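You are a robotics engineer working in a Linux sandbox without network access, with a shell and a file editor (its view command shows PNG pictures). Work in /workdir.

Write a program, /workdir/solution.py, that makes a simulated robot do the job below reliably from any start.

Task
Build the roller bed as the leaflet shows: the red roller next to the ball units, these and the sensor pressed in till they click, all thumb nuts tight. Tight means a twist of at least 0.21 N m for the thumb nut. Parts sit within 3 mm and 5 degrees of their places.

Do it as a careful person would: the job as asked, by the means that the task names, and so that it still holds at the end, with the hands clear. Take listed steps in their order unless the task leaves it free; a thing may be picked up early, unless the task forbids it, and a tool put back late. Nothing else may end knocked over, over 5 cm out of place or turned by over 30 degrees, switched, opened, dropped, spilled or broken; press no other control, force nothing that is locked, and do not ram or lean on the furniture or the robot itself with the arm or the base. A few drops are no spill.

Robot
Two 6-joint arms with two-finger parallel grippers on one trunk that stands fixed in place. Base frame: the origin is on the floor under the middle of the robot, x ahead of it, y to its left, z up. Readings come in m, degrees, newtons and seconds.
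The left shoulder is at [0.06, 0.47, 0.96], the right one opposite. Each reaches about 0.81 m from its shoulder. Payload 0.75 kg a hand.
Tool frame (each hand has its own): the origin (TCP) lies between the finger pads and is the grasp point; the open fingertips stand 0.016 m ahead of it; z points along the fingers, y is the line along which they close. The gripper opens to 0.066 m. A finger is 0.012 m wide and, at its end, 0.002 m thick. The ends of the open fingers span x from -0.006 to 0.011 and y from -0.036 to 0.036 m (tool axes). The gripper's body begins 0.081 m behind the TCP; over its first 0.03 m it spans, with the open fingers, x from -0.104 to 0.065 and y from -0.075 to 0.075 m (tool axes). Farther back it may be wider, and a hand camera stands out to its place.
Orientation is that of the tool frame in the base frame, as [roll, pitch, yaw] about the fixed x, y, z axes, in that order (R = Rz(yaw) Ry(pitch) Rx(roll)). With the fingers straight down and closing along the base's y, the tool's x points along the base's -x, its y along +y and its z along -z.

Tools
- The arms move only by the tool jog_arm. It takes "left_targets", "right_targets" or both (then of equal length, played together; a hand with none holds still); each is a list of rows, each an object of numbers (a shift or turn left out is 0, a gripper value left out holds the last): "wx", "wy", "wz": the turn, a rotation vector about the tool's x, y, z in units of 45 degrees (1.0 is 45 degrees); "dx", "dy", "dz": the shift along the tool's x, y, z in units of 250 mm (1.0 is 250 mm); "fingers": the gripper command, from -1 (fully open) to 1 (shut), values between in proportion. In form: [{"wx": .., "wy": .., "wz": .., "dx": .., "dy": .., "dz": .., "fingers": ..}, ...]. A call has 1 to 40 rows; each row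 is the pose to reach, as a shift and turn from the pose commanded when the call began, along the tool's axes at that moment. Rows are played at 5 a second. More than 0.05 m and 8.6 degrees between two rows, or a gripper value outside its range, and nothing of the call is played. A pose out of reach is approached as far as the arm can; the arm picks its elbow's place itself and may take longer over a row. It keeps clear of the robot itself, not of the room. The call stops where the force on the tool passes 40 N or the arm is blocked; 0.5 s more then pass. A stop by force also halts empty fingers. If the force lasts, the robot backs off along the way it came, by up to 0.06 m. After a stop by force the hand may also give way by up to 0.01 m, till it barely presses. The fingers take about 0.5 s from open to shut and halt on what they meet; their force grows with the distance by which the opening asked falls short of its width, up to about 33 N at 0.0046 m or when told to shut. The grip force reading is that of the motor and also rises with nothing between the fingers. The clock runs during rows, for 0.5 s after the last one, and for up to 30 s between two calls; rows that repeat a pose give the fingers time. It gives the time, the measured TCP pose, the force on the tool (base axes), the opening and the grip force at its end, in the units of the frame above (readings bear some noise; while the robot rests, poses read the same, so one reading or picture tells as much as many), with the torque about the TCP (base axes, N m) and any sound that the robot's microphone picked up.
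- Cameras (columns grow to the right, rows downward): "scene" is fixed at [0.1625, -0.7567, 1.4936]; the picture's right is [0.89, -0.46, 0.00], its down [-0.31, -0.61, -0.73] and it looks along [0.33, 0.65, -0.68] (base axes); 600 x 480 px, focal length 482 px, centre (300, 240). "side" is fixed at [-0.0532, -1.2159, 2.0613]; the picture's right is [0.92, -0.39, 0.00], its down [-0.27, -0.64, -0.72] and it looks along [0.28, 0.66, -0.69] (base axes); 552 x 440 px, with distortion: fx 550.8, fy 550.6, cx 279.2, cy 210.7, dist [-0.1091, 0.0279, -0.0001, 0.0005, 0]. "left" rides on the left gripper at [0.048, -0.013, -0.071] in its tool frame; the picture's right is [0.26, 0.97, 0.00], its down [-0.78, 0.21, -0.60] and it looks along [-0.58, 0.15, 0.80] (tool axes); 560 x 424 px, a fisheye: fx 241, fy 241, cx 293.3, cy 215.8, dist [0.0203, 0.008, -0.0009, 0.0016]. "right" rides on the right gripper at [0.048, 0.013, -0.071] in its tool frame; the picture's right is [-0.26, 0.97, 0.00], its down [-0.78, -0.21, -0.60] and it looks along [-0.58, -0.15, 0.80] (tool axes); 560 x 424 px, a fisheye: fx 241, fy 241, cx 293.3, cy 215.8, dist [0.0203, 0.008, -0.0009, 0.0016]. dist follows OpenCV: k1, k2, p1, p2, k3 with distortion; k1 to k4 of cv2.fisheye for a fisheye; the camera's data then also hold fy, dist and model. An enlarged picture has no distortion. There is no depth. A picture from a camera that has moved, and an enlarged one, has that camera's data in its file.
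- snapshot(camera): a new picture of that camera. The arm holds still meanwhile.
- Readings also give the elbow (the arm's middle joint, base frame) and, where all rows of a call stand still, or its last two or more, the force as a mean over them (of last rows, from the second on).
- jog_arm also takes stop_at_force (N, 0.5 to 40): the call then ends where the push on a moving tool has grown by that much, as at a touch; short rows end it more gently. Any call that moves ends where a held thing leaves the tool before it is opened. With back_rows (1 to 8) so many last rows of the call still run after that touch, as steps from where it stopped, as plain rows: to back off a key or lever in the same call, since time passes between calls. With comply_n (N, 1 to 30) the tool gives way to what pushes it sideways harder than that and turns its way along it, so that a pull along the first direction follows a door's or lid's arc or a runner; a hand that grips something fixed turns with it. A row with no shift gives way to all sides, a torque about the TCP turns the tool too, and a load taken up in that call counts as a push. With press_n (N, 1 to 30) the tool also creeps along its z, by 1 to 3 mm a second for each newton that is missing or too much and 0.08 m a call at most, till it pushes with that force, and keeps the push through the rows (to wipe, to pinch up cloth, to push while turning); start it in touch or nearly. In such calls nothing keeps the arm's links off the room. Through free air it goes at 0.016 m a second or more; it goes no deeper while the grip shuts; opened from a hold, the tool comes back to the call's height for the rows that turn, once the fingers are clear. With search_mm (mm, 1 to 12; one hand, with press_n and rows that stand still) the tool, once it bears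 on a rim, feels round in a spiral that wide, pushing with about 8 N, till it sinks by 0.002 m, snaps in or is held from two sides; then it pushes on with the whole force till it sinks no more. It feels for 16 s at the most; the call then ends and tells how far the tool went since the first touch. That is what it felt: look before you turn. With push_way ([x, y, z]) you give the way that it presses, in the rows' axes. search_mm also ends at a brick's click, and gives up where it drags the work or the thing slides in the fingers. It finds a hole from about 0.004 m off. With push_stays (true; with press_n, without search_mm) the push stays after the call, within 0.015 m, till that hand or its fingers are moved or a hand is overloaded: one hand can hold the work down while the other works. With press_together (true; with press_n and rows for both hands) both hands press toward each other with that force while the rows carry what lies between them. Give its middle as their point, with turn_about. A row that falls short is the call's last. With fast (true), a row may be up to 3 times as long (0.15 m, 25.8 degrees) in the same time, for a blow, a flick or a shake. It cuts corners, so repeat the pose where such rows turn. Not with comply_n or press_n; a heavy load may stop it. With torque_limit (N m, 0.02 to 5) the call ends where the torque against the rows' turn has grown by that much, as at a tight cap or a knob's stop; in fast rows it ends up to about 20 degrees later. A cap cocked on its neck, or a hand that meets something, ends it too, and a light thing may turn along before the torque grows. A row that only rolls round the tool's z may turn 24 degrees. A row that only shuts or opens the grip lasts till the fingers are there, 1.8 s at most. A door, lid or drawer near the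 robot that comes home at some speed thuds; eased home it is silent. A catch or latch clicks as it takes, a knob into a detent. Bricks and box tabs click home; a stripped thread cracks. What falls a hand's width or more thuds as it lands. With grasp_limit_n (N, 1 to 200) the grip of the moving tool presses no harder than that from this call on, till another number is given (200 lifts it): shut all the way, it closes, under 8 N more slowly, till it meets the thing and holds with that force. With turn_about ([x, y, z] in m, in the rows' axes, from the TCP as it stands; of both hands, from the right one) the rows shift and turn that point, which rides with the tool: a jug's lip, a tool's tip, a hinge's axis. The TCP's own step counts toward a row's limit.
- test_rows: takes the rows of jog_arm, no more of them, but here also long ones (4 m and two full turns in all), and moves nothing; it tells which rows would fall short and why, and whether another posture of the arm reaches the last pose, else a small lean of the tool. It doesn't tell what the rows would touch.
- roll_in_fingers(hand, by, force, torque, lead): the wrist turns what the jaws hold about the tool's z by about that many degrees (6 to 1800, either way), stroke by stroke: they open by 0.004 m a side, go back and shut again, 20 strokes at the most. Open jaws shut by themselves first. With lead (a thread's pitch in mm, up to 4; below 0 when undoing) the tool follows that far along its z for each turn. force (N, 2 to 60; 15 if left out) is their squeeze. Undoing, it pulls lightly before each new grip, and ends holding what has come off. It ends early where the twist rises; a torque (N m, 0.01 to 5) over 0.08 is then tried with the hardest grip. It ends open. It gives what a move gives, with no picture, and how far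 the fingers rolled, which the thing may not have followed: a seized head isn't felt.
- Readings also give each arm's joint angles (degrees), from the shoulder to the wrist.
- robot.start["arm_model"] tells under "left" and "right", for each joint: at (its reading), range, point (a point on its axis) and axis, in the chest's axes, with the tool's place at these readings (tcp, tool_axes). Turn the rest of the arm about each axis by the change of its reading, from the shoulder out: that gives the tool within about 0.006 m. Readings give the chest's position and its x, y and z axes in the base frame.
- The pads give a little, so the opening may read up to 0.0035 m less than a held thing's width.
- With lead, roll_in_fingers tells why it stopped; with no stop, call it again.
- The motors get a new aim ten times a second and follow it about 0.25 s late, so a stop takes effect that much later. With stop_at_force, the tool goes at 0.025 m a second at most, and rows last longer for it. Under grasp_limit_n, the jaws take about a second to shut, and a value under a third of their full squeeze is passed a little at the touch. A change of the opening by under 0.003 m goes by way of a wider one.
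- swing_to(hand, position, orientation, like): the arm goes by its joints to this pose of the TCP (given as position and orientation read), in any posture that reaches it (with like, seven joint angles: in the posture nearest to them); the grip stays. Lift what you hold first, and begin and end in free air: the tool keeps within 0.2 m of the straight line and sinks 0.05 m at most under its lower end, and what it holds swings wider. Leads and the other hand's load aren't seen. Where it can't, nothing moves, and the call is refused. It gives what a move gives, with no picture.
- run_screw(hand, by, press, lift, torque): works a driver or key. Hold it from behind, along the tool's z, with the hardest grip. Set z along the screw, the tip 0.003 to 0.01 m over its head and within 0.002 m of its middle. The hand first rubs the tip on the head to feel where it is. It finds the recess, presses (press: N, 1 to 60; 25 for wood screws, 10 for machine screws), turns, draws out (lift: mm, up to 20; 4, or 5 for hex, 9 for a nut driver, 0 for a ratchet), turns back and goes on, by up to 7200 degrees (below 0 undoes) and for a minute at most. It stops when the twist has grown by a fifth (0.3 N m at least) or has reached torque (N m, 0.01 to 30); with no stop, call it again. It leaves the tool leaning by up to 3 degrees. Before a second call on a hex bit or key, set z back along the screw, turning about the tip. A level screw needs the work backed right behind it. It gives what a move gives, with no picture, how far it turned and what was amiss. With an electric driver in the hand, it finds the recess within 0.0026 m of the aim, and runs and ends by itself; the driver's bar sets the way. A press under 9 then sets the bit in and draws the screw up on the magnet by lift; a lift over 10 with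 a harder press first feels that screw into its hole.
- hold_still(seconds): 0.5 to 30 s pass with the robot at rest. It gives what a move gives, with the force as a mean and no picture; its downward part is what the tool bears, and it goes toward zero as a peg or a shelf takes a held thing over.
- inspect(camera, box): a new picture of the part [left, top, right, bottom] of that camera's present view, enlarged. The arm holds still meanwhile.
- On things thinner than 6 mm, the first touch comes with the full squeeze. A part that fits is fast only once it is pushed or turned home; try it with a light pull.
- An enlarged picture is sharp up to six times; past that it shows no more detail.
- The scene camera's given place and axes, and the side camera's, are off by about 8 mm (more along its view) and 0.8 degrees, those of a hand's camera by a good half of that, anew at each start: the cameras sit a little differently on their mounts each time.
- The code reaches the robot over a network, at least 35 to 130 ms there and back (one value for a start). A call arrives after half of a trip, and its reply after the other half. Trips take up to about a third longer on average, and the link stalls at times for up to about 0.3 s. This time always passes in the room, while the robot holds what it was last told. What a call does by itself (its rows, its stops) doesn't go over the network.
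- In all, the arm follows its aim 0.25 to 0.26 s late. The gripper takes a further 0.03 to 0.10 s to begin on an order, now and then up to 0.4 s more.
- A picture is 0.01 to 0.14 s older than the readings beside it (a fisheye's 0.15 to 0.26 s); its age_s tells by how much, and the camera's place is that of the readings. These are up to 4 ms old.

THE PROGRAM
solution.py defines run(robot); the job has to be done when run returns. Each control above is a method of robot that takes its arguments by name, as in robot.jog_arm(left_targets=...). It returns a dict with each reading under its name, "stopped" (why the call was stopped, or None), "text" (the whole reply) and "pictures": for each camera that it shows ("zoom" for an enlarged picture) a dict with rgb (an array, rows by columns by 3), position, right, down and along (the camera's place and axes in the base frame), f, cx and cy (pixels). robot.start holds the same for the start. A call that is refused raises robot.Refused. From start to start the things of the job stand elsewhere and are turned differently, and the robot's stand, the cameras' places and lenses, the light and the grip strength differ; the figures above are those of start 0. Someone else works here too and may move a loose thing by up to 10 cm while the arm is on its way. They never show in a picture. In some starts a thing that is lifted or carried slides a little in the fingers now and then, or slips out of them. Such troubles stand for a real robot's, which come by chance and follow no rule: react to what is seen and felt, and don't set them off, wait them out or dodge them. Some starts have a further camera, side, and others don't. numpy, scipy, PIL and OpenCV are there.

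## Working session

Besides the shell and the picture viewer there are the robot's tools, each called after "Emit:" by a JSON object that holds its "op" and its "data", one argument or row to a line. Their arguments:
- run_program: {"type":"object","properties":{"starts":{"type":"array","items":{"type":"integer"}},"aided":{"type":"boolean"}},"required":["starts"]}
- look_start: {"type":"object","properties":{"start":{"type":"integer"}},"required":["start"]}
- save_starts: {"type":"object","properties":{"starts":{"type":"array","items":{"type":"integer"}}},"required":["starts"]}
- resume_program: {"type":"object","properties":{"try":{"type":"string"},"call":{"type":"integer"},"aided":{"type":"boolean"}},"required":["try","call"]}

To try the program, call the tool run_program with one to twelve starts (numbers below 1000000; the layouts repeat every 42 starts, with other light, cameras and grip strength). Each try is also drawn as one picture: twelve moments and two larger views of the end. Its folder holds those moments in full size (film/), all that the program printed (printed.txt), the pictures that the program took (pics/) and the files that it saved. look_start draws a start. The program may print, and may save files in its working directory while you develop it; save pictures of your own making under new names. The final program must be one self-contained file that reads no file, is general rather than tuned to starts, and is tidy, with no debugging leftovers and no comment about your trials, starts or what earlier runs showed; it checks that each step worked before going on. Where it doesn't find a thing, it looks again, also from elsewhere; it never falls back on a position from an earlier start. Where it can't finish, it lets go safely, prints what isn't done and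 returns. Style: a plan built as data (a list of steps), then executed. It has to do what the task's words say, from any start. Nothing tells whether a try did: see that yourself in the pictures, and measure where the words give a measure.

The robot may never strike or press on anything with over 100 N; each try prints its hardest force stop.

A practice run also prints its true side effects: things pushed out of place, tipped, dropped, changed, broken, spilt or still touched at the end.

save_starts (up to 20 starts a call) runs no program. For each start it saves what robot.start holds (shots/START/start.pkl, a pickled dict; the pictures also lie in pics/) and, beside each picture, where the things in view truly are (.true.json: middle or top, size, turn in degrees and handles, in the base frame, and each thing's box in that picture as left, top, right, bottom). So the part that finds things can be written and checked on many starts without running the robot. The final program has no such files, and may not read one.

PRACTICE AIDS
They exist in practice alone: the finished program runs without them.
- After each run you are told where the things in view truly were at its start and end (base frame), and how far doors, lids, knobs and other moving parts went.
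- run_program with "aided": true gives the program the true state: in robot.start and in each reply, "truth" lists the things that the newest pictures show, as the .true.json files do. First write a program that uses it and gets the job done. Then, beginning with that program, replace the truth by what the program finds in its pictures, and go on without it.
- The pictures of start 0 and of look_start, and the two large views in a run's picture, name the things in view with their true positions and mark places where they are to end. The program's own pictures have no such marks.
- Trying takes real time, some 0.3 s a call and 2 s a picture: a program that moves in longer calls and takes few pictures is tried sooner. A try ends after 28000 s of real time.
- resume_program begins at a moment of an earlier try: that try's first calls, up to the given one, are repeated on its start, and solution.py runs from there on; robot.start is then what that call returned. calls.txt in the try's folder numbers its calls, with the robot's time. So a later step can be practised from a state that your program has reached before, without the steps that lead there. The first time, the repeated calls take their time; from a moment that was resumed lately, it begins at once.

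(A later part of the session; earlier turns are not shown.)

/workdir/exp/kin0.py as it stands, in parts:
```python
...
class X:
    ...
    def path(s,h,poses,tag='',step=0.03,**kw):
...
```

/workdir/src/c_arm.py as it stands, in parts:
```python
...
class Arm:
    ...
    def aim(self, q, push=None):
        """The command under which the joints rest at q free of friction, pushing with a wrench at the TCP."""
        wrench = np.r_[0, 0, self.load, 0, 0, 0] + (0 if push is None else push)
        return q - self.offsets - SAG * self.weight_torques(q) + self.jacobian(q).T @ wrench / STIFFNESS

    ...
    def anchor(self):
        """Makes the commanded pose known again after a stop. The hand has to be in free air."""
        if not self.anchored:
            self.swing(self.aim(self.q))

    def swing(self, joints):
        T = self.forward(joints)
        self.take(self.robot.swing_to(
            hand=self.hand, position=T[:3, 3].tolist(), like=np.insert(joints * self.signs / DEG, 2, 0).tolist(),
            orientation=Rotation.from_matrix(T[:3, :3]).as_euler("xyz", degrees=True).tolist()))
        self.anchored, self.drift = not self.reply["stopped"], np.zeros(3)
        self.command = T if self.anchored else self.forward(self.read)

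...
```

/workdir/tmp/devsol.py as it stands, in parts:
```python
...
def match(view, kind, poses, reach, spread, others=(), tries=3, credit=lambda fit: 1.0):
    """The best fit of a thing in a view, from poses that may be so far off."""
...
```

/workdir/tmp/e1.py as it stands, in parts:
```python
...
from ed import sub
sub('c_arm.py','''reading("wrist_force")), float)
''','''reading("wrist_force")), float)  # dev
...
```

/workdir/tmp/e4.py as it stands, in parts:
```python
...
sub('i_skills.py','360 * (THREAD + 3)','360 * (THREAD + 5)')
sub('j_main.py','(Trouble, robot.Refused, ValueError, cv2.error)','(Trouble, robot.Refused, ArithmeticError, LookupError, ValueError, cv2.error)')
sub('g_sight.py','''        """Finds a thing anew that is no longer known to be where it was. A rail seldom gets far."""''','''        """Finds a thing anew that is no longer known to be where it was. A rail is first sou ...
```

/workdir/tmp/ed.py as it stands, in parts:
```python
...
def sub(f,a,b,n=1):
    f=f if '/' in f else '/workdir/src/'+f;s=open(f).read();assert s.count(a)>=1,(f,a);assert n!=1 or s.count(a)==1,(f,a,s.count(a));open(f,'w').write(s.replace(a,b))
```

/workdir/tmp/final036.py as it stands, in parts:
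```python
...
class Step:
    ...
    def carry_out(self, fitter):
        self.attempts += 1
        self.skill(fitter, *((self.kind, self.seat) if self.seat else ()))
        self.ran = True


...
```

```bash
cd /workdir && python3 - <<'EOF'
import glob,re,numpy as np
for f in sorted(glob.glob('runs/037_*/log.txt')):
    L=open(f).read().split('\n');o=[]
    for i,l in enumerate(L):
        m=re.match(r'\[(\d+) .*arrived (\w+) \[(.*?)\] \[(.*?)\]',l)
        if m and np.abs(np.array(m[4].split(),float)).max()>1.6:
            step=[x for x in L[:i] if 'STEP' in x][-1].split('STEP')[1]
            o.append((m[1],m[2],(2*np.array(m[4].split(),float)).round(1).tolist(),step))
    print(f[9:17],*o,sep='\n   ')
EOF
```

```text
start111
   ('547', 'right', [-2.3, 3.6, -0.4], ' put on the near guide rail')
start153
   ('594', 'left', [3.7, 4.0, -2.7], ' put on the near guide rail')
start22/
start28/
   ('417', 'left', [2.1, 2.4, -4.0], ' put on the far guide rail')
   ('418', 'right', [-2.6, 4.0, -0.8], ' put on the far guide rail')
start35/
   ('409', 'right', [0.8, 3.8, -2.5], ' put on the far guide rail')
start52/
   ('466', 'left', [-3.0, -3.8, -1.8], ' put on the far guide rail')
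   ('467', 'right', [1.8, -3.8, -1.3], ' put on the far guide rail')
start69/
start77/
   ('462', 'left', [1.3, -1.9, 4.0], ' put on the far guide rail')
```

```bash
cd /workdir && grep -h "arrived" runs/037_start28/log.txt | tail -16; echo; grep -h "arrived" runs/037_start52/log.txt | awk -F'[[ ]' '$2>410' | head -16;  awk '/STEP put on the far/,/STEP put on the near/' runs/037_start28/log.txt | grep -v "arrived\|sight\|rail grip" | cut -c1-170 | head -40
```

```text
[336 674 115] arrived left [ 0.19  0.07  0.1  -0.04 -0.22  0.02] [-0.02 -0.02 -0.02]
[339 679 117] arrived left [-0.04  0.06 -0.92  0.03  0.13 -0.03] [-0.01 -0.01 -0.01]
[347 697 117] arrived left [-0.47  1.74 -1.05  0.16  0.07  0.13] [-0. -0. -0.]
[358 718 118] arrived left [ 0.08 -1.29  0.51 -0.2   0.05 -0.07] [0.06 0.03 0.03]
[361 722 118] arrived left [-0.15  0.48  0.   -0.11  0.22  0.29] [0.03 0.01 0.01]
[362 727 118] arrived right [ 0.43 -2.49 -1.07  0.12  0.05 -0.09] [-0.02 -0.02 -0.  ]
[365 734 119] arrived left [ 1.11 -0.6   2.39 -0.3  -0.02 -0.03] [0.01 0.01 0.01]
[366 740 119] arrived right [-0.55  1.2   2.1   0.06  0.2   0.06] [-0.01 -0.01 -0.  ]
[417 823 120] arrived left [-0.8  -2.72  2.94 -0.01 -0.13  0.01] [ 1.03  1.2  -1.99]
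[418 831 120] arrived right [ 2.27 -2.34  0.35  0.07  0.05 -0.27] [-1.29  2.   -0.41]
[421 834 120] arrived right [-0.07 -0.78 -0.53  0.2   0.05 -0.08] [-0.64  1.   -0.21]
[424 840 122] arrived left [-1.86 -0.92  0.64 -0.08 -0.06  0.09] [ 0.52  0.6  -0.99]
[425 844 122] arrived right [ 1.04 -0.58 -0.61 -0.05  0.14  0.  ] [-0.32  0.5  -0.1 ]
[462 896 123] arrived left [ 1.23  0.5  -0.57 -0.03 -0.13 -0.05] [-0.82 -0.79 -0.56]
[463 899 123] arrived right [ 1.59 -0.55  0.38  0.28 -0.34 -0.15] [-0.62  1.13 -0.29]
[466 904 123] arrived right [-0.49  0.39 -0.91  0.02 -0.03  0.1 ] [-0.31  0.57 -0.15]

[415 849 145] arrived left [ 2.31 -2.31  0.13  0.21 -0.1  -0.25] [0.11 0.04 0.4 ]
[416 853 145] arrived right [-0.42 -0.46 -0.67  0.03 -0.02 -0.39] [0.12 0.19 0.12]
[419 859 145] arrived left [-2.26  0.44 -0.82  0.14  0.11  0.18] [0.05 0.02 0.2 ]
[420 864 146] arrived right [ 0.58  0.08  0.06  0.18 -0.19 -0.18] [0.06 0.09 0.06]
[466 931 147] arrived left [ 0.64  1.24 -0.63  0.07 -0.19  0.16] [-1.49 -1.89 -0.89]
[467 935 147] arrived right [ 1.99  2.59  0.18 -0.09 -0.02 -0.01] [ 0.92 -1.9  -0.67]
[470 938 147] arrived right [-1.16  2.16  3.08  0.26 -0.18  0.22] [ 0.46 -0.95 -0.34]
[473 944 148] arrived left [ 1.41  2.11  0.9  -0.01  0.06  0.19] [-0.75 -0.94 -0.45]
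[474 948 148] arrived right [ 1.02 -0.16  0.74  0.09  0.11 -0.16] [ 0.23 -0.48 -0.17]
[512 1004 150] arrived left [ 0.04 -2.2   0.06 -0.05 -0.25 -0.08] [0. 0. 0.]
[513 1008 150] arrived right [-1.47  1.02  5.43 -0.11 -0.48  0.09] [ 0.02 -0.25 -0.13]
[517 1011 150] arrived right [-0.03 -0.75 -2.01  0.07  0.01 -0.18] [0. 0. 0.]
[520 1018 152] arrived left [-0.68  0.23  1.75 -0.17  0.15  0.1 ] [0. 0. 0.]
[521 1022 152] arrived right [-0.33  1.56 -0.91 -0.08 -0.01 -0.01] [0. 0. 0.]
[586 1128 154] arrived left [ 2.96  0.43 -0.82  0.17 -0.05 -0.14] [-0.62 -1.13 -0.2 ]
[587 1131 154] arrived right [ 1.55 -1.58  2.44  0.27 -0.16 -0.2 ] [-0.38  0.3  -0.6 ]
[360 718 118] STEP put on the far guide rail
[363 727 118] study guide rail 0.90 1.00 1.00 [-0.21  0.34  0.08] [-0.02  0.    1.  ]
[364 727 119] stopovers [12.94] [0.] 0.07200000000000001
[367 740 119] close left guide rail 0.97 n 103 [-0.13  1.96 -1.78  0.42 -0.35  0.02]
[368 740 119] close right guide rail 0.99 n 129 [ 1.03  0.07 -0.01 -0.01 -0.08 -0.  ]
[372 747 119] at grip [-0.19 -0.44  0.49] [-0.12 -0.35  0.25]
[373 748 119] shut [23.0, 20.5]
[376 751 119] in hand left guide rail 0.91 n 87 [ 7.65 -1.28  2.17 -0.14  0.05  3.16]
[377 751 119] in hand right guide rail 0.99 n 115 [ 2.14 -0.03 -0.2  -0.08 -0.09 -0.65]
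[382 761 120] in hand left guide rail 0.88 n 91 [-2.61  0.21  0.25  0.05  0.   -0.99]
[384 761 120] in hand right guide rail 0.96 n 115 [-3.87  0.24  1.07  0.24 -0.28  1.49]
[388 767 120] ANCHOR in settle left [ 0.31  2.44 -2.48] [ 1.36  1.89 -0.36] [ 5.6 -2.2 -0.4]
[389 768 120] after [ 0.2   2.22 -2.5 ] [ 7.1 -1.3 -0.9]
[389 768 120] ANCHOR in settle right [0.01 2.69 1.48] [-1.8   2.17  0.41] [12.8  2.4 -1. ]
[390 769 120] after [0.09 2.76 1.39] [-6.1 -1.9 -1.4]
[400 783 120] hover [ 0.01  0.7  -2.08] [0.42 1.18 2.58] []
[401 786 120] lowered [  0.81  -0.75 -15.71] [ -0.49  -0.01 -23.81] [ 5.  -1.1 -1.1] [ 4.6 -1.  -0.5]
[402 788 120] pushed [  0.73  -1.01 -15.2 ] [  0.38   0.17 -17.35] [-4.5  0.7  1.1] [13.7  3.6  0.1]
[405 792 120] hover [-0.8  -0.75 -1.53] [-0.34 -0.12 -1.72] []
[406 794 120] lowered [ -1.64  -0.49 -14.88] [ -2.09  -0.24 -15.75] [-4.7  6.   9. ] [-11.1  -5.2   3.5]
[407 797 120] pushed [ -1.67  -0.35 -14.63] [ -2.19  -0.05 -15.67] [-4.7  4.  10.6] [-6.9 -4.5  8.3]
[410 801 120] hover [-0.53 -0.45 -1.63] [ 0.13 -0.29  0.62] []
[412 811 120] rubbed [ 0.68 -0.3  -3.96] [  0.25   1.11 -10.47] [13.7 -3.6 -1.7] [-9.5 -3.3  0.3]
[413 812 120] lowered [-0.21 -0.87 -3.18] [-1.    0.63 -9.33] [-5.9  2.4 -2.2] [ 2.7 -0.9  0.5]
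[414 814 120] down [-0.75 -0.53 -0.59] [-1.2   0.87 -1.02] [-5.4  2.2  0.7] [-1.  -2.8  1.9]
[420 831 120] seated? guide rail 0.89 [-0.71  0.21  1.31] 0.1
[420 831 120] STEP put on the near guide rail
```

```bash
cd /workdir && cp tmp/src036/c_arm.py tmp/src036/f_cell.py src/ && python3 - <<'EOF'
import sys; sys.path.insert(0,'tmp')
from ed import sub
sub('c_arm.py','''        """Makes the commanded pose known again after a stop. The hand has to be in free air."""
        if not self.anchored:
            self.swing(self.aim(self.q))
''','''        """Makes sure of the commanded pose, which all rows are reckoned from. The hand has to be in free air."""
        if not self.anchored:
            with contextlib.suppress(self.robot.Refused):
                self.swing(self.aim(self.q))
''')
sub('j_main.py','''        self.attempts += 1
''','''        self.attempts += 1
        for arm in fitter.arms:
            arm.anchored = False
''')
EOF
./bdev.sh exp/x0.py; (./py mock.py 27 10 > tmp/m1.txt 2>&1 &) ; ./py mock.py 28 35 1; sleep 20; cat tmp/m1.txt; python3 strip.py; python3 tmp/unused.py solution.py; diff solution.py tmp/final036.py; awk 'length>120' solution.py | wc -l
```

```text
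The roller bed is built.
28 ok time 1189 calls 472 pics 187
The roller bed is built.
35 ok time 1189 calls 463 pics 184
The roller bed is built.
1 ok time 1142 calls 459 pics 182
The roller bed is built.
27 ok time 1214 calls 494 pics 195
The roller bed is built.
10 ok time 1207 calls 492 pics 197
2502 lines; long: []
def run
attrs set()
603c603
<         """Makes sure of the commanded pose, which all rows are reckoned from. The hand has to be in free air."""
---
>         """Makes the commanded pose known again after a stop. The hand has to be in free air."""
605,606c605
<             with contextlib.suppress(self.robot.Refused):
<                 self.swing(self.aim(self.q))
---
>             self.swing(self.aim(self.q))
761c760
< STEM, AXLE_HEIGHT, ROLLER_TOP, RAIL_HEIGHT = 10, 38, 54, 14
---
> STEM, AXLE_HEIGHT, RAIL_HEIGHT = 10, 38, 14
1488,1490d1486
<         x, y, _ = apply(inv(self.frame), point) / MM
<         if kind is RAIL and abs(x) < 80 and abs(y) < 60 and any(t.built_in for t in self.things if t.kind in ROLLERS):
<             return [self.on_frame(x, y, ROLLER_TOP)[2]]
1724c1720
<                      + (not flip) * max(lean - 30, 0) / 4 + (x > 150) * max(skew - 10, 0) / 10
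---
>                      + (not flip) * max(lean - 30, 0) / 4
1736c1732
<     ways += [dict(x=x, skew=skew) for x in (155, 146) for skew in (8, 15, 20, 25)]
---
>     ways += [dict(x=155, skew=skew) for skew in (8, 15, 20, 25)]
2297c2293
<             for stop in (Seat((0, y, ROLLER_TOP)) for y in (48, 20, -10, -40)):
---
>             for stop in (Seat((0, y, AXLE_HEIGHT + 16)) for y in (48, 20, -10, -40)):
2460,2461d2455
<         for arm in fitter.arms:
<             arm.anchored = False
0
```

Emit:
{"op": "run_program", "data": {
  "starts": [405,413,382,384,385,386,387,390,391,392,395,397]
}}

```text
start 405: the program ran to its end; ended at 2988 s after 1837 calls; force stops 0; side effects: none; picture: runs/038_start405/film.png
truly, at the start (base frame, m): steel roller middle [0.594, 0.463, 0.756], turned -149.0 degrees; steel roller middle [0.553, 0.299, 0.761], turned -86.0 degrees; steel roller middle [0.559, 0.199, 0.761], turned -86.0 degrees; steel roller middle [0.562, 0.149, 0.761], turned -86.0 degrees; brake roller middle [0.556, 0.249, 0.761], turned -86.0 degrees; guide rail middle [0.444, -0.076, 0.747], turned -90.0 degrees; guide rail middle [0.498, -0.058, 0.747], turned -88.0 degrees; ball unit middle [0.659, -0.311, 0.76], turned -76.0 degrees; ball unit middle [0.562, -0.562, 0.755], turned -21.0 degrees; pallet sensor middle [0.673, -0.369, 0.758], turned -76.0 degrees; thumb nut middle [0.53, -0.274, 0.754], turned 1.0 degrees; thumb nut middle [0.606, -0.42, 0.764], turned -161.0 degrees; thumb nut middle [0.469, -0.46, 0.749], turned 49.0 degrees; thumb nut middle [0.624, -0.487, 0.764], turned 23.0 degrees; roller rest middle [0.556, 0.249, 0.745], turned -86.0 degrees
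truly, at the end (base frame, m): steel roller middle [0.626, 0.044, 0.778], turned -90.0 degrees; steel roller middle [0.624, -0.008, 0.778], turned -90.0 degrees; steel roller middle [0.625, -0.06, 0.778], turned -90.0 degrees; steel roller middle [0.625, -0.112, 0.778], turned -90.0 degrees; brake roller middle [0.626, -0.164, 0.778], turned -90.0 degrees; guide rail middle [0.697, -0.08, 0.792], turned -90.0 degrees; guide rail middle [0.553, -0.08, 0.792], turned -90.0 degrees; ball unit middle [0.661, -0.22, 0.779], turned -69.0 degrees; ball unit middle [0.589, -0.22, 0.779], turned 9.0 degrees; pallet sensor middle [0.625, -0.22, 0.777], turned -61.0 degrees; thumb nut middle [0.697, 0.07, 0.807], turned 110.0 degrees; thumb nut middle [0.697, -0.23, 0.807], turned 115.0 degrees; thumb nut middle [0.553, 0.07, 0.807], turned 127.0 degrees; thumb nut middle [0.553, -0.23, 0.807], turned 15.0 degrees
The roller bed is built.

start 413: the program ran to its end; ended at 2308 s after 1134 calls; force stops 0; side effects: none; picture: runs/038_start413/film.png
truly, at the start (base frame, m): steel roller middle [0.523, 0.407, 0.756], turned 88.0 degrees; steel roller middle [0.429, 0.311, 0.761], turned -99.0 degrees; steel roller middle [0.413, 0.212, 0.761], turned -99.0 degrees; steel roller middle [0.424, 0.085, 0.762], turned 137.0 degrees; brake roller middle [0.343, 0.276, 0.76], turned 81.0 degrees; guide rail middle [0.22, -0.02, 0.747], turned -95.0 degrees; guide rail middle [0.289, 0.032, 0.747], turned -87.0 degrees; ball unit middle [0.522, -0.32, 0.755], turned 8.0 degrees; ball unit middle [0.395, -0.545, 0.752], turned 70.0 degrees; pallet sensor middle [0.42, -0.4, 0.758], turned -90.0 degrees; thumb nut middle [0.29, -0.302, 0.749],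 turned -105.0 degrees; thumb nut middle [0.363, -0.342, 0.764], turned 131.0 degrees; thumb nut middle [0.3, -0.415, 0.749], turned -158.0 degrees; thumb nut middle [0.292, -0.545, 0.749], turned 150.0 degrees; roller rest middle [0.421, 0.262, 0.745], turned -99.0 degrees; nut board middle [0.385, -0.4, 0.748], turned -90.0 degrees
truly, at the end (base frame, m): steel roller middle [0.426, -0.008, 0.778], turned 90.0 degrees; steel roller middle [0.424, -0.06, 0.778], turned 90.0 degrees; steel roller middle [0.424, -0.112, 0.778], turned 90.0 degrees; steel roller middle [0.425, 0.044, 0.778], turned 90.0 degrees; brake roller middle [0.425, -0.164, 0.778], turned 90.0 degrees; guide rail middle [0.497, -0.081, 0.792], turned -90.0 degrees; guide rail middle [0.353, -0.08, 0.792], turned -90.0 degrees; ball unit middle [0.461, -0.22, 0.779], turned 8.0 degrees; ball unit middle [0.389, -0.22, 0.779], turned -146.0 degrees; pallet sensor middle [0.425, -0.22, 0.777], turned -61.0 degrees; thumb nut middle [0.497, 0.07, 0.807], turned 128.0 degrees; thumb nut middle [0.497, -0.23, 0.807], turned 86.0 degrees; thumb nut middle [0.353, 0.07, 0.807], turned 82.0 degrees; thumb nut middle [0.353, -0.23, 0.807], turned 153.0 degrees; nut board middle [0.385, -0.4, 0.748], turned -90.0 degrees; roller rest middle [0.421, 0.262, 0.745], turned -99.0 degrees
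The roller bed is built.

start 382: the program ran to its end; ended at 2146 s after 1132 calls; force stops 0; side effects: none; picture: runs/038_start382/film.png
truly, at the start (base frame, m): steel roller middle [0.474, 0.572, 0.756], turned 44.0 degrees; steel roller middle [0.544, 0.412, 0.761], turned -111.0 degrees; steel roller middle [0.509, 0.318, 0.761], turned -111.0 degrees; steel roller middle [0.492, 0.271, 0.761], turned -111.0 degrees; brake roller middle [0.527, 0.365, 0.761], turned -111.0 degrees; guide rail middle [0.322, 0.071, 0.747], turned -94.0 degrees; guide rail middle [0.412, 0.041, 0.747], turned 89.0 degrees; ball unit middle [0.57, -0.179, 0.755], turned -103.0 degrees; ball unit middle [0.529, -0.413, 0.76], turned -125.0 degrees; pallet sensor middle [0.659, -0.254, 0.749], turned 142.0 degrees; thumb nut middle [0.366, -0.172, 0.749], turned 14.0 degrees; thumb nut middle [0.529, -0.258, 0.764], turned -172.0 degrees; thumb nut middle [0.535, -0.328, 0.764], turned 64.0 degrees; thumb nut middle [0.393, -0.357, 0.749], turned -180.0 degrees; roller rest middle [0.527, 0.365, 0.745], turned -111.0 degrees; nut board middle [0.535, -0.344, 0.748], turned -125.0 degrees
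truly, at the end (base frame, m): steel roller middle [0.525, 0.144, 0.778], turned 90.0 degrees; steel roller middle [0.525, 0.092, 0.778], turned -90.0 degrees; steel roller middle [0.525, 0.041, 0.778], turned -90.0 degrees; steel roller middle [0.525, -0.012, 0.778], turned 90.0 degrees; brake roller middle [0.525, -0.064, 0.778], turned 90.0 degrees; guide rail middle [0.597, 0.02, 0.792], turned -90.0 degrees; guide rail middle [0.453, 0.02, 0.792], turned 90.0 degrees; ball unit middle [0.561, -0.12, 0.779], turned -141.0 degrees; ball unit middle [0.489, -0.12, 0.779], turned -110.0 degrees; pallet sensor middle [0.525, -0.12, 0.777], turned -177.0 degrees; thumb nut middle [0.597, 0.17, 0.807], turned 47.0 degrees; thumb nut middle [0.597, -0.13, 0.807], turned 118.0 degrees; thumb nut middle [0.453, 0.17, 0.807], turned 83.0 degrees; thumb nut middle [0.453, -0.13, 0.807], turned 161.0 degrees; roller rest middle [0.527, 0.365, 0.745], turned -111.0 degrees; nut board middle [0.535, -0.344, 0.748], turned -125.0 degrees
The roller bed is built.

start 384: the program ran to its end; ended at 2339 s after 1336 calls; force stops 0; side effects: none; picture: runs/038_start384/film.png
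truly, at the start (base frame, m): steel roller middle [0.541, 0.564, 0.756], turned -68.0 degrees; steel roller middle [0.622, 0.401, 0.761], turned -100.0 degrees; steel roller middle [0.42, 0.324, 0.756], turned -2.0 degrees; steel roller middle [0.594, 0.253, 0.761], turned -100.0 degrees; brake roller middle [0.613, 0.351, 0.761], turned -100.0 degrees; guide rail middle [0.385, -0.185, 0.747], turned -88.0 degrees; guide rail middle [0.438, 0.028, 0.747], turned -93.0 degrees; ball unit middle [0.595, -0.22, 0.76], turned -89.0 degrees; ball unit middle [0.596, -0.34, 0.76], turned -89.0 degrees; pallet sensor middle [0.595, -0.28, 0.758], turned -89.0 degrees; thumb nut middle [0.428, -0.18, 0.749], turned 48.0 degrees; thumb nut middle [0.424, -0.264, 0.749], turned 83.0 degrees; thumb nut middle [0.467, -0.336, 0.754], turned -76.0 degrees; thumb nut middle [0.538, -0.435, 0.749], turned 79.0 degrees; nut board middle [0.56, -0.281, 0.748], turned -89.0 degrees
truly, at the end (base frame, m): steel roller middle [0.576, 0.144, 0.778], turned -90.0 degrees; steel roller middle [0.575, 0.092, 0.778], turned -90.0 degrees; steel roller middle [0.574, 0.04, 0.778], turned -90.0 degrees; steel roller middle [0.576, -0.012, 0.778], turned -90.0 degrees; brake roller middle [0.575, -0.064, 0.778], turned 90.0 degrees; guide rail middle [0.647, 0.021, 0.792], turned -90.0 degrees; guide rail middle [0.503, 0.02, 0.792], turned -90.0 degrees; ball unit middle [0.611, -0.12, 0.779], turned -119.0 degrees; ball unit middle [0.539, -0.12, 0.779], turned -81.0 degrees; pallet sensor middle [0.575, -0.12, 0.777], turned -81.0 degrees; thumb nut middle [0.647, 0.17, 0.807], turned 92.0 degrees; thumb nut middle [0.647, -0.13, 0.807], turned 136.0 degrees; thumb nut middle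 [0.503, 0.17, 0.807], turned 166.0 degrees; thumb nut middle [0.503, -0.13, 0.807], turned 64.0 degrees; roller rest middle [0.613, 0.352, 0.745], turned -100.0 degrees; nut board middle [0.56, -0.281, 0.748], turned -89.0 degrees
The roller bed is built.

start 385: the program ran to its end; ended at 2306 s after 1152 calls; force stops 0; side effects: none; picture: runs/038_start385/film.png
truly, at the start (base frame, m): steel roller middle [0.463, 0.409, 0.761], turned -91.0 degrees; steel roller middle [0.462, 0.359, 0.761], turned -91.0 degrees; steel roller middle [0.46, 0.259, 0.761], turned -91.0 degrees; steel roller middle [0.433, 0.1, 0.762], turned 33.0 degrees; brake roller middle [0.461, 0.309, 0.761], turned -91.0 degrees; guide rail middle [0.216, -0.134, 0.747], turned -88.0 degrees; guide rail middle [0.283, -0.078, 0.747], turned 85.0 degrees; ball unit middle [0.54, -0.24, 0.755], turned -58.0 degrees; ball unit middle [0.41, -0.428, 0.76], turned -89.0 degrees; pallet sensor middle [0.563, -0.285, 0.753], turned 44.0 degrees; thumb nut middle [0.302, -0.254, 0.752], turned 144.0 degrees; thumb nut middle [0.289, -0.315, 0.749], turned -58.0 degrees; thumb nut middle [0.368, -0.39, 0.764], turned 112.0 degrees; thumb nut middle [0.287, -0.422, 0.754], turned -76.0 degrees; roller rest middle [0.461, 0.309, 0.745], turned -91.0 degrees; nut board middle [0.374, -0.368, 0.748], turned -89.0 degrees
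truly, at the end (base frame, m): steel roller middle [0.424, 0.042, 0.778], turned -90.0 degrees; steel roller middle [0.425, -0.01, 0.778], turned -90.0 degrees; steel roller middle [0.425, -0.062, 0.778], turned 90.0 degrees; steel roller middle [0.425, 0.094, 0.778], turned 90.0 degrees; brake roller middle [0.424, -0.114, 0.778], turned 90.0 degrees; guide rail middle [0.498, -0.03, 0.792], turned -90.0 degrees; guide rail middle [0.352, -0.03, 0.792], turned 90.0 degrees; ball unit middle [0.461, -0.17, 0.779], turned -57.0 degrees; ball unit middle [0.389, -0.17, 0.779], turned -78.0 degrees; pallet sensor middle [0.425, -0.17, 0.777], turned 59.0 degrees; thumb nut middle [0.497, 0.12, 0.807], turned 15.0 degrees; thumb nut middle [0.353, 0.12, 0.807], turned 104.0 degrees; thumb nut middle [0.497, -0.18, 0.807], turned 80.0 degrees; thumb nut middle [0.353, -0.18, 0.807], turned 30.0 degrees; nut board middle [0.374, -0.368, 0.748], turned -89.0 degrees; roller rest middle [0.461, 0.312, 0.745], turned -91.0 degrees
put on the near guide rail: the guide rail is not under the hand
The roller bed is built.

start 386: the program ran to its end; ended at 2163 s after 1126 calls; force stops 0; side effects: none; picture: runs/038_start386/film.png
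truly, at the start (base frame, m): steel roller middle [0.422, 0.51, 0.756], turned 143.0 degrees; steel roller middle [0.546, 0.328, 0.761], turned -96.0 degrees; steel roller middle [0.535, 0.229, 0.761], turned -96.0 degrees; steel roller middle [0.529, 0.179, 0.761], turned -96.0 degrees; brake roller middle [0.541, 0.279, 0.761], turned -96.0 degrees; guide rail middle [0.269, 0.138, 0.747], turned 91.0 degrees; guide rail middle [0.339, -0.03, 0.747], turned -85.0 degrees; ball unit middle [0.617, -0.25, 0.755], turned 12.0 degrees; ball unit middle [0.535, -0.365, 0.755], turned 64.0 degrees; pallet sensor middle [0.502, -0.363, 0.749], turned -84.0 degrees; thumb nut middle [0.472, -0.233, 0.754], turned -175.0 degrees; thumb nut middle [0.388, -0.353, 0.764], turned 112.0 degrees; thumb nut middle [0.341, -0.407, 0.764], turned -177.0 degrees; thumb nut middle [0.386, -0.513, 0.749], turned 52.0 degrees; roller rest middle [0.541, 0.279, 0.745], turned -96.0 degrees
truly, at the end (base frame, m): steel roller middle [0.476, 0.094, 0.778], turned 90.0 degrees; steel roller middle [0.475, 0.042, 0.778], turned -90.0 degrees; steel roller middle [0.474, -0.01, 0.778], turned -90.0 degrees; steel roller middle [0.475, -0.062, 0.778], turned -90.0 degrees; brake roller middle [0.474, -0.114, 0.778], turned -90.0 degrees; guide rail middle [0.548, -0.029, 0.792], turned 90.0 degrees; guide rail middle [0.403, -0.03, 0.792], turned -90.0 degrees; ball unit middle [0.511, -0.17, 0.779], turned 12.0 degrees; ball unit middle [0.439, -0.17, 0.779], turned 71.0 degrees; pallet sensor middle [0.475, -0.17, 0.777], turned -4.0 degrees; thumb nut middle [0.547, 0.12, 0.807], turned 119.0 degrees; thumb nut middle [0.547, -0.18, 0.807], turned 69.0 degrees; thumb nut middle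 [0.403, 0.12, 0.807], turned 118.0 degrees; thumb nut middle [0.403, -0.18, 0.807], turned 117.0 degrees; nut board middle [0.398, -0.386, 0.748], turned -87.0 degrees; roller rest middle [0.541, 0.279, 0.745], turned -96.0 degrees
The roller bed is built.

start 387: the program ran to its end; ended at 2473 s after 1232 calls; force stops 0; side effects: none; picture: runs/038_start387/film.png
truly, at the start (base frame, m): steel roller middle [0.452, 0.406, 0.756], turned 81.0 degrees; steel roller middle [0.435, 0.305, 0.761], turned -90.0 degrees; steel roller middle [0.378, 0.204, 0.761], turned 89.0 degrees; steel roller middle [0.453, 0.116, 0.756], turned 89.0 degrees; brake roller middle [0.435, 0.255, 0.761], turned -90.0 degrees; guide rail middle [0.277, -0.045, 0.747], turned 98.0 degrees; guide rail middle [0.342, -0.073, 0.747], turned -92.0 degrees; ball unit middle [0.635, -0.276, 0.755], turned 32.0 degrees; ball unit middle [0.619, -0.466, 0.755], turned -176.0 degrees; pallet sensor middle [0.566, -0.341, 0.753], turned -56.0 degrees; thumb nut middle [0.375, -0.27, 0.749], turned 79.0 degrees; thumb nut middle [0.36, -0.414, 0.764], turned -84.0 degrees; thumb nut middle [0.475, -0.399, 0.754], turned -65.0 degrees; thumb nut middle [0.418, -0.59, 0.749], turned 34.0 degrees; roller rest middle [0.435, 0.255, 0.745], turned -90.0 degrees; nut board middle [0.398, -0.437, 0.748], turned -84.0 degrees
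truly, at the end (base frame, m): steel roller middle [0.475, 0.044, 0.778], turned 90.0 degrees; steel roller middle [0.475, -0.008, 0.778], turned 90.0 degrees; steel roller middle [0.475, -0.06, 0.778], turned -90.0 degrees; steel roller middle [0.475, -0.112, 0.778], turned 90.0 degrees; brake roller middle [0.475, -0.164, 0.778], turned -90.0 degrees; guide rail middle [0.547, -0.08, 0.792], turned 90.0 degrees; guide rail middle [0.403, -0.081, 0.792], turned -90.0 degrees; ball unit middle [0.511, -0.22, 0.779], turned 32.0 degrees; ball unit middle [0.439, -0.22, 0.779], turned -154.0 degrees; pallet sensor middle [0.475, -0.22, 0.777], turned -40.0 degrees; thumb nut middle [0.547, 0.07, 0.807], turned -74.0 degrees; thumb nut middle [0.403, 0.07, 0.807], turned 179.0 degrees; thumb nut middle [0.547, -0.23, 0.807], turned -175.0 degrees; thumb nut middle [0.403, -0.23, 0.807], turned -96.0 degrees; nut board middle [0.398, -0.437, 0.748], turned -84.0 degrees; roller rest middle [0.435, 0.255, 0.745], turned -90.0 degrees
lay in steel roller 1: stopped in row 1 (left hand): the held thing left the tool; the commanded pose is now the measured one
lay in steel roller 1: the steel roller does not sit right
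The roller bed is built.

start 390: the program ran to its end; ended at 2163 s after 1106 calls; force stops 0; side effects: none; picture: runs/038_start390/film.png
truly, at the start (base frame, m): steel roller middle [0.471, 0.48, 0.761], turned -97.0 degrees; steel roller middle [0.465, 0.431, 0.761], turned -97.0 degrees; steel roller middle [0.452, 0.331, 0.761], turned -97.0 degrees; steel roller middle [0.47, 0.143, 0.762], turned 38.0 degrees; brake roller middle [0.458, 0.381, 0.761], turned -97.0 degrees; guide rail middle [0.289, 0.0, 0.747], turned 93.0 degrees; guide rail middle [0.356, 0.039, 0.747], turned -85.0 degrees; ball unit middle [0.568, -0.232, 0.755], turned 172.0 degrees; ball unit middle [0.576, -0.455, 0.755], turned -159.0 degrees; pallet sensor middle [0.657, -0.305, 0.753], turned 21.0 degrees; thumb nut middle [0.375, -0.21, 0.764], turned -82.0 degrees; thumb nut middle [0.438, -0.284, 0.764], turned -169.0 degrees; thumb nut middle [0.317, -0.383, 0.749], turned -21.0 degrees; thumb nut middle [0.361, -0.458, 0.749], turned -108.0 degrees; nut board middle [0.42, -0.286, 0.748], turned -82.0 degrees
truly, at the end (base frame, m): steel roller middle [0.475, 0.144, 0.778], turned -90.0 degrees; steel roller middle [0.475, 0.092, 0.778], turned -90.0 degrees; steel roller middle [0.476, -0.012, 0.778], turned 90.0 degrees; steel roller middle [0.475, 0.04, 0.778], turned -90.0 degrees; brake roller middle [0.475, -0.064, 0.778], turned 90.0 degrees; guide rail middle [0.547, 0.02, 0.792], turned 90.0 degrees; guide rail middle [0.403, 0.02, 0.792], turned -90.0 degrees; ball unit middle [0.511, -0.12, 0.779], turned 165.0 degrees; ball unit middle [0.439, -0.12, 0.779], turned -137.0 degrees; pallet sensor middle [0.475, -0.12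, 0.777], turned 14.0 degrees; thumb nut middle [0.547, 0.17, 0.807], turned -76.0 degrees; thumb nut middle [0.547, -0.13, 0.807], turned 151.0 degrees; thumb nut middle [0.403, 0.17, 0.807], turned -157.0 degrees; thumb nut middle [0.403, -0.13, 0.807], turned -100.0 degrees; roller rest middle [0.459, 0.383, 0.745], turned -97.0 degrees; nut board middle [0.42, -0.286, 0.748], turned -82.0 degrees
The roller bed is built.

start 391: the program ran to its end; ended at 1988 s after 1047 calls; force stops 0; side effects: none; picture: runs/038_start391/film.png
truly, at the start (base frame, m): steel roller middle [0.436, 0.492, 0.759], turned -172.0 degrees; steel roller middle [0.459, 0.386, 0.761], turned -71.0 degrees; steel roller middle [0.491, 0.291, 0.761], turned -71.0 degrees; steel roller middle [0.507, 0.244, 0.761], turned -71.0 degrees; brake roller middle [0.475, 0.339, 0.761], turned -71.0 degrees; guide rail middle [0.274, 0.023, 0.747], turned -97.0 degrees; guide rail middle [0.342, -0.029, 0.747], turned -86.0 degrees; ball unit middle [0.462, -0.223, 0.755], turned -42.0 degrees; ball unit middle [0.544, -0.46, 0.76], turned -124.0 degrees; pallet sensor middle [0.578, -0.411, 0.758], turned -124.0 degrees; thumb nut middle [0.37, -0.18, 0.756], turned 99.0 degrees; thumb nut middle [0.331, -0.247, 0.749], turned 150.0 degrees; thumb nut middle [0.323, -0.324, 0.749], turned 168.0 degrees; thumb nut middle [0.312, -0.394, 0.749], turned -165.0 degrees; roller rest middle [0.475, 0.339, 0.745], turned -71.0 degrees; nut board middle [0.549, -0.391, 0.748], turned -124.0 degrees
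truly, at the end (base frame, m): steel roller middle [0.475, 0.094, 0.778], turned -90.0 degrees; steel roller middle [0.476, 0.042, 0.778], turned -90.0 degrees; steel roller middle [0.475, -0.01, 0.778], turned -90.0 degrees; steel roller middle [0.475, -0.062, 0.778], turned -90.0 degrees; brake roller middle [0.475, -0.114, 0.778], turned -90.0 degrees; guide rail middle [0.548, -0.03, 0.792], turned -90.0 degrees; guide rail middle [0.403, -0.03, 0.792], turned -90.0 degrees; ball unit middle [0.511, -0.17, 0.779], turned -110.0 degrees; ball unit middle [0.439, -0.17, 0.779], turned -102.0 degrees; pallet sensor middle [0.475, -0.17, 0.777], turned -94.0 degrees; thumb nut middle [0.547, 0.12, 0.807], turned 145.0 degrees; thumb nut middle [0.547, -0.18, 0.807], turned 93.0 degrees; thumb nut middle [0.403, 0.12, 0.807], turned 0.0 degrees; thumb nut middle [0.403, -0.18, 0.807], turned -165.0 degrees; roller rest middle [0.475, 0.339, 0.745], turned -71.0 degrees; nut board middle [0.549, -0.391, 0.748], turned -124.0 degrees
The roller bed is built.

start 392: the program ran to its end; ended at 2738 s after 1457 calls; force stops 0; side effects: none; picture: runs/038_start392/film.png
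truly, at the start (base frame, m): steel roller middle [0.629, 0.522, 0.758], turned 33.0 degrees; steel roller middle [0.596, 0.428, 0.761], turned -117.0 degrees; steel roller middle [0.551, 0.339, 0.761], turned -117.0 degrees; steel roller middle [0.528, 0.294, 0.761], turned -117.0 degrees; brake roller middle [0.574, 0.383, 0.761], turned -117.0 degrees; guide rail middle [0.382, -0.042, 0.747], turned 88.0 degrees; guide rail middle [0.463, 0.024, 0.747], turned -93.0 degrees; ball unit middle [0.665, -0.272, 0.76], turned -102.0 degrees; ball unit middle [0.593, -0.466, 0.752], turned 96.0 degrees; pallet sensor middle [0.653, -0.331, 0.758], turned -102.0 degrees; thumb nut middle [0.39, -0.227, 0.749], turned -75.0 degrees; thumb nut middle [0.546, -0.269, 0.752], turned -81.0 degrees; thumb nut middle [0.391, -0.307, 0.749], turned 49.0 degrees; thumb nut middle [0.413, -0.426, 0.749], turned -106.0 degrees; nut board middle [0.618, -0.324, 0.748], turned -102.0 degrees; roller rest middle [0.574, 0.383, 0.745], turned -117.0 degrees
truly, at the end (base frame, m): steel roller middle [0.575, 0.092, 0.778], turned 90.0 degrees; steel roller middle [0.574, 0.145, 0.778], turned -90.0 degrees; steel roller middle [0.575, 0.041, 0.778], turned -90.0 degrees; steel roller middle [0.575, -0.011, 0.778], turned 90.0 degrees; brake roller middle [0.575, -0.064, 0.778], turned -90.0 degrees; guide rail middle [0.647, 0.02, 0.792], turned 90.0 degrees; guide rail middle [0.504, 0.02, 0.792], turned -90.0 degrees; ball unit middle [0.611, -0.119, 0.779], turned -87.0 degrees; ball unit middle [0.539, -0.12, 0.779], turned -19.0 degrees; pallet sensor middle [0.575, -0.12, 0.777], turned -87.0 degrees; thumb nut middle [0.647, -0.13, 0.807], turned 144.0 degrees; thumb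 nut middle [0.647, 0.17, 0.807], turned 122.0 degrees; thumb nut middle [0.503, 0.17, 0.807], turned 57.0 degrees; thumb nut middle [0.503, -0.13, 0.807], turned -125.0 degrees; roller rest middle [0.574, 0.384, 0.745], turned -117.0 degrees
lay in steel roller 3: a pose is out of the left arm's reach
lay in steel roller 4: the steel roller has left the fingers
The roller bed is built.

start 395: the program ran to its end; ended at 2570 s after 1334 calls; force stops 0; side effects: none; picture: runs/038_start395/film.png
truly, at the start (base frame, m): steel roller middle [0.461, 0.442, 0.756], turned 116.0 degrees; steel roller middle [0.44, 0.293, 0.761], turned -88.0 degrees; steel roller middle [0.444, 0.193, 0.761], turned -88.0 degrees; steel roller middle [0.445, 0.143, 0.761], turned -88.0 degrees; brake roller middle [0.442, 0.243, 0.761], turned -88.0 degrees; guide rail middle [0.322, -0.205, 0.747], turned 93.0 degrees; guide rail middle [0.371, -0.094, 0.747], turned -91.0 degrees; ball unit middle [0.654, -0.32, 0.755], turned 113.0 degrees; ball unit middle [0.673, -0.456, 0.755], turned -66.0 degrees; pallet sensor middle [0.496, -0.389, 0.758], turned -86.0 degrees; thumb nut middle [0.46, -0.27, 0.749], turned 25.0 degrees; thumb nut middle [0.354, -0.378, 0.749], turned 75.0 degrees; thumb nut middle [0.357, -0.448, 0.749], turned 49.0 degrees; thumb nut middle [0.485, -0.529, 0.749], turned -160.0 degrees; roller rest middle [0.442, 0.243, 0.745], turned -88.0 degrees; nut board middle [0.461, -0.392, 0.748], turned -86.0 degrees
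truly, at the end (base frame, m): steel roller middle [0.526, 0.044, 0.778], turned -90.0 degrees; steel roller middle [0.526, -0.008, 0.778], turned 90.0 degrees; steel roller middle [0.525, -0.06, 0.778], turned 90.0 degrees; steel roller middle [0.525, -0.112, 0.778], turned 90.0 degrees; brake roller middle [0.524, -0.164, 0.778], turned -90.0 degrees; guide rail middle [0.597, -0.08, 0.792], turned 90.0 degrees; guide rail middle [0.453, -0.081, 0.792], turned -90.0 degrees; ball unit middle [0.561, -0.22, 0.779], turned 120.0 degrees; ball unit middle [0.489, -0.22, 0.779], turned -48.0 degrees; pallet sensor middle [0.525, -0.22, 0.777], turned -63.0 degrees; thumb nut middle [0.597, 0.07, 0.807], turned -79.0 degrees; thumb nut middle [0.597, -0.23, 0.807], turned 112.0 degrees; thumb nut middle [0.453, 0.07, 0.807], turned 70.0 degrees; thumb nut middle [0.453, -0.23, 0.807], turned -125.0 degrees; nut board middle [0.461, -0.392, 0.748], turned -86.0 degrees; roller rest middle [0.442, 0.243, 0.745], turned -88.0 degrees
put on the far guide rail: the guide rail is held up
The roller bed is built.

start 397: the program ran to its end; ended at 2299 s after 1191 calls; force stops 0; side effects: none; picture: runs/038_start397/film.png
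truly, at the start (base frame, m): steel roller middle [0.407, 0.426, 0.756], turned 109.0 degrees; steel roller middle [0.463, 0.294, 0.761], turned -96.0 degrees; steel roller middle [0.453, 0.195, 0.761], turned -96.0 degrees; steel roller middle [0.472, 0.083, 0.762], turned 132.0 degrees; brake roller middle [0.458, 0.245, 0.761], turned -96.0 degrees; guide rail middle [0.263, -0.055, 0.747], turned -90.0 degrees; guide rail middle [0.326, -0.085, 0.747], turned -98.0 degrees; ball unit middle [0.498, -0.33, 0.76], turned -88.0 degrees; ball unit middle [0.628, -0.536, 0.755], turned -78.0 degrees; pallet sensor middle [0.501, -0.39, 0.758], turned -88.0 degrees; thumb nut middle [0.412, -0.294, 0.764], turned 28.0 degrees; thumb nut middle [0.339, -0.4, 0.749], turned 169.0 degrees; thumb nut middle [0.478, -0.432, 0.764], turned -12.0 degrees; thumb nut middle [0.368, -0.567, 0.749], turned 21.0 degrees; roller rest middle [0.458, 0.245, 0.745], turned -96.0 degrees; nut board middle [0.466, -0.392, 0.748], turned -88.0 degrees
truly, at the end (base frame, m): steel roller middle [0.475, -0.008, 0.778], turned -90.0 degrees; steel roller middle [0.475, -0.06, 0.778], turned 90.0 degrees; steel roller middle [0.476, -0.112, 0.778], turned 90.0 degrees; steel roller middle [0.476, 0.044, 0.778], turned 90.0 degrees; brake roller middle [0.474, -0.164, 0.778], turned -90.0 degrees; guide rail middle [0.547, -0.08, 0.792], turned -90.0 degrees; guide rail middle [0.404, -0.08, 0.792], turned -90.0 degrees; ball unit middle [0.511, -0.22, 0.779], turned -95.0 degrees; ball unit middle [0.439, -0.22, 0.779], turned -52.0 degrees; pallet sensor middle [0.475, -0.22, 0.777], turned -66.0 degrees; thumb nut middle [0.547, 0.07, 0.807], turned -111.0 degrees; thumb nut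 middle [0.403, 0.07, 0.807], turned 44.0 degrees; thumb nut middle [0.547, -0.23, 0.807], turned -14.0 degrees; thumb nut middle [0.403, -0.23, 0.807], turned 41.0 degrees; nut board middle [0.466, -0.392, 0.748], turned -88.0 degrees; roller rest middle [0.458, 0.245, 0.745], turned -96.0 degrees
tighten the near right thumb nut: the thumb nut is not under the hand
The roller bed is built.
```

```bash
cd /workdir && cp solution.py tmp/final038.py && cp -r src tmp/src038 && python3 - <<'EOF'
import cv2,glob,numpy as np
ims=[]
for f in sorted(glob.glob('runs/038_*/film.png')):
    im=cv2.imread(f);d=f.rsplit('/',1)[0];last=sorted(glob.glob(d+'/film/*'))
    print(d,[x.split('/')[-1] for x in last][-3:])
    fr=cv2.imread([x for x in last if x.split('/')[-1][0].isdigit()][-1] if any(x.split('/')[-1][0].isdigit() for x in last) else last[-1])
    h,w=fr.shape[:2];c=fr[int(.2*h):int(.9*h),int(.15*w):int(.85*w)];c=cv2.resize(c,(450,360));cv2.putText(c,d[-3:],(5,20),0,.7,(0,255,255),2);ims.append(c)
cv2.imwrite('tmp/ends038.png',np.vstack([np.hstack(ims[i:i+4]) for i in range(0,12,4)]))
EOF
```

```text
runs/038_start382 ['09_1444s.png', '10_1776s.png', '11_2146s.png']
runs/038_start384 ['09_1571s.png', '10_1937s.png', '11_2339s.png']
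runs/038_start385 ['09_1598s.png', '10_1966s.png', '11_2306s.png']
runs/038_start386 ['09_1527s.png', '10_1790s.png', '11_2163s.png']
runs/038_start387 ['09_1643s.png', '10_2026s.png', '11_2473s.png']
runs/038_start390 ['09_1534s.png', '10_1792s.png', '11_2163s.png']
runs/038_start391 ['09_1399s.png', '10_1642s.png', '11_1988s.png']
runs/038_start392 ['09_1833s.png', '10_2257s.png', '11_2738s.png']
runs/038_start395 ['09_1724s.png', '10_2128s.png', '11_2570s.png']
runs/038_start397 ['09_1592s.png', '10_1959s.png', '11_2299s.png']
runs/038_start405 ['09_1916s.png', '10_2612s.png', '11_2988s.png']
runs/038_start413 ['09_1626s.png', '10_1903s.png', '11_2308s.png']
```

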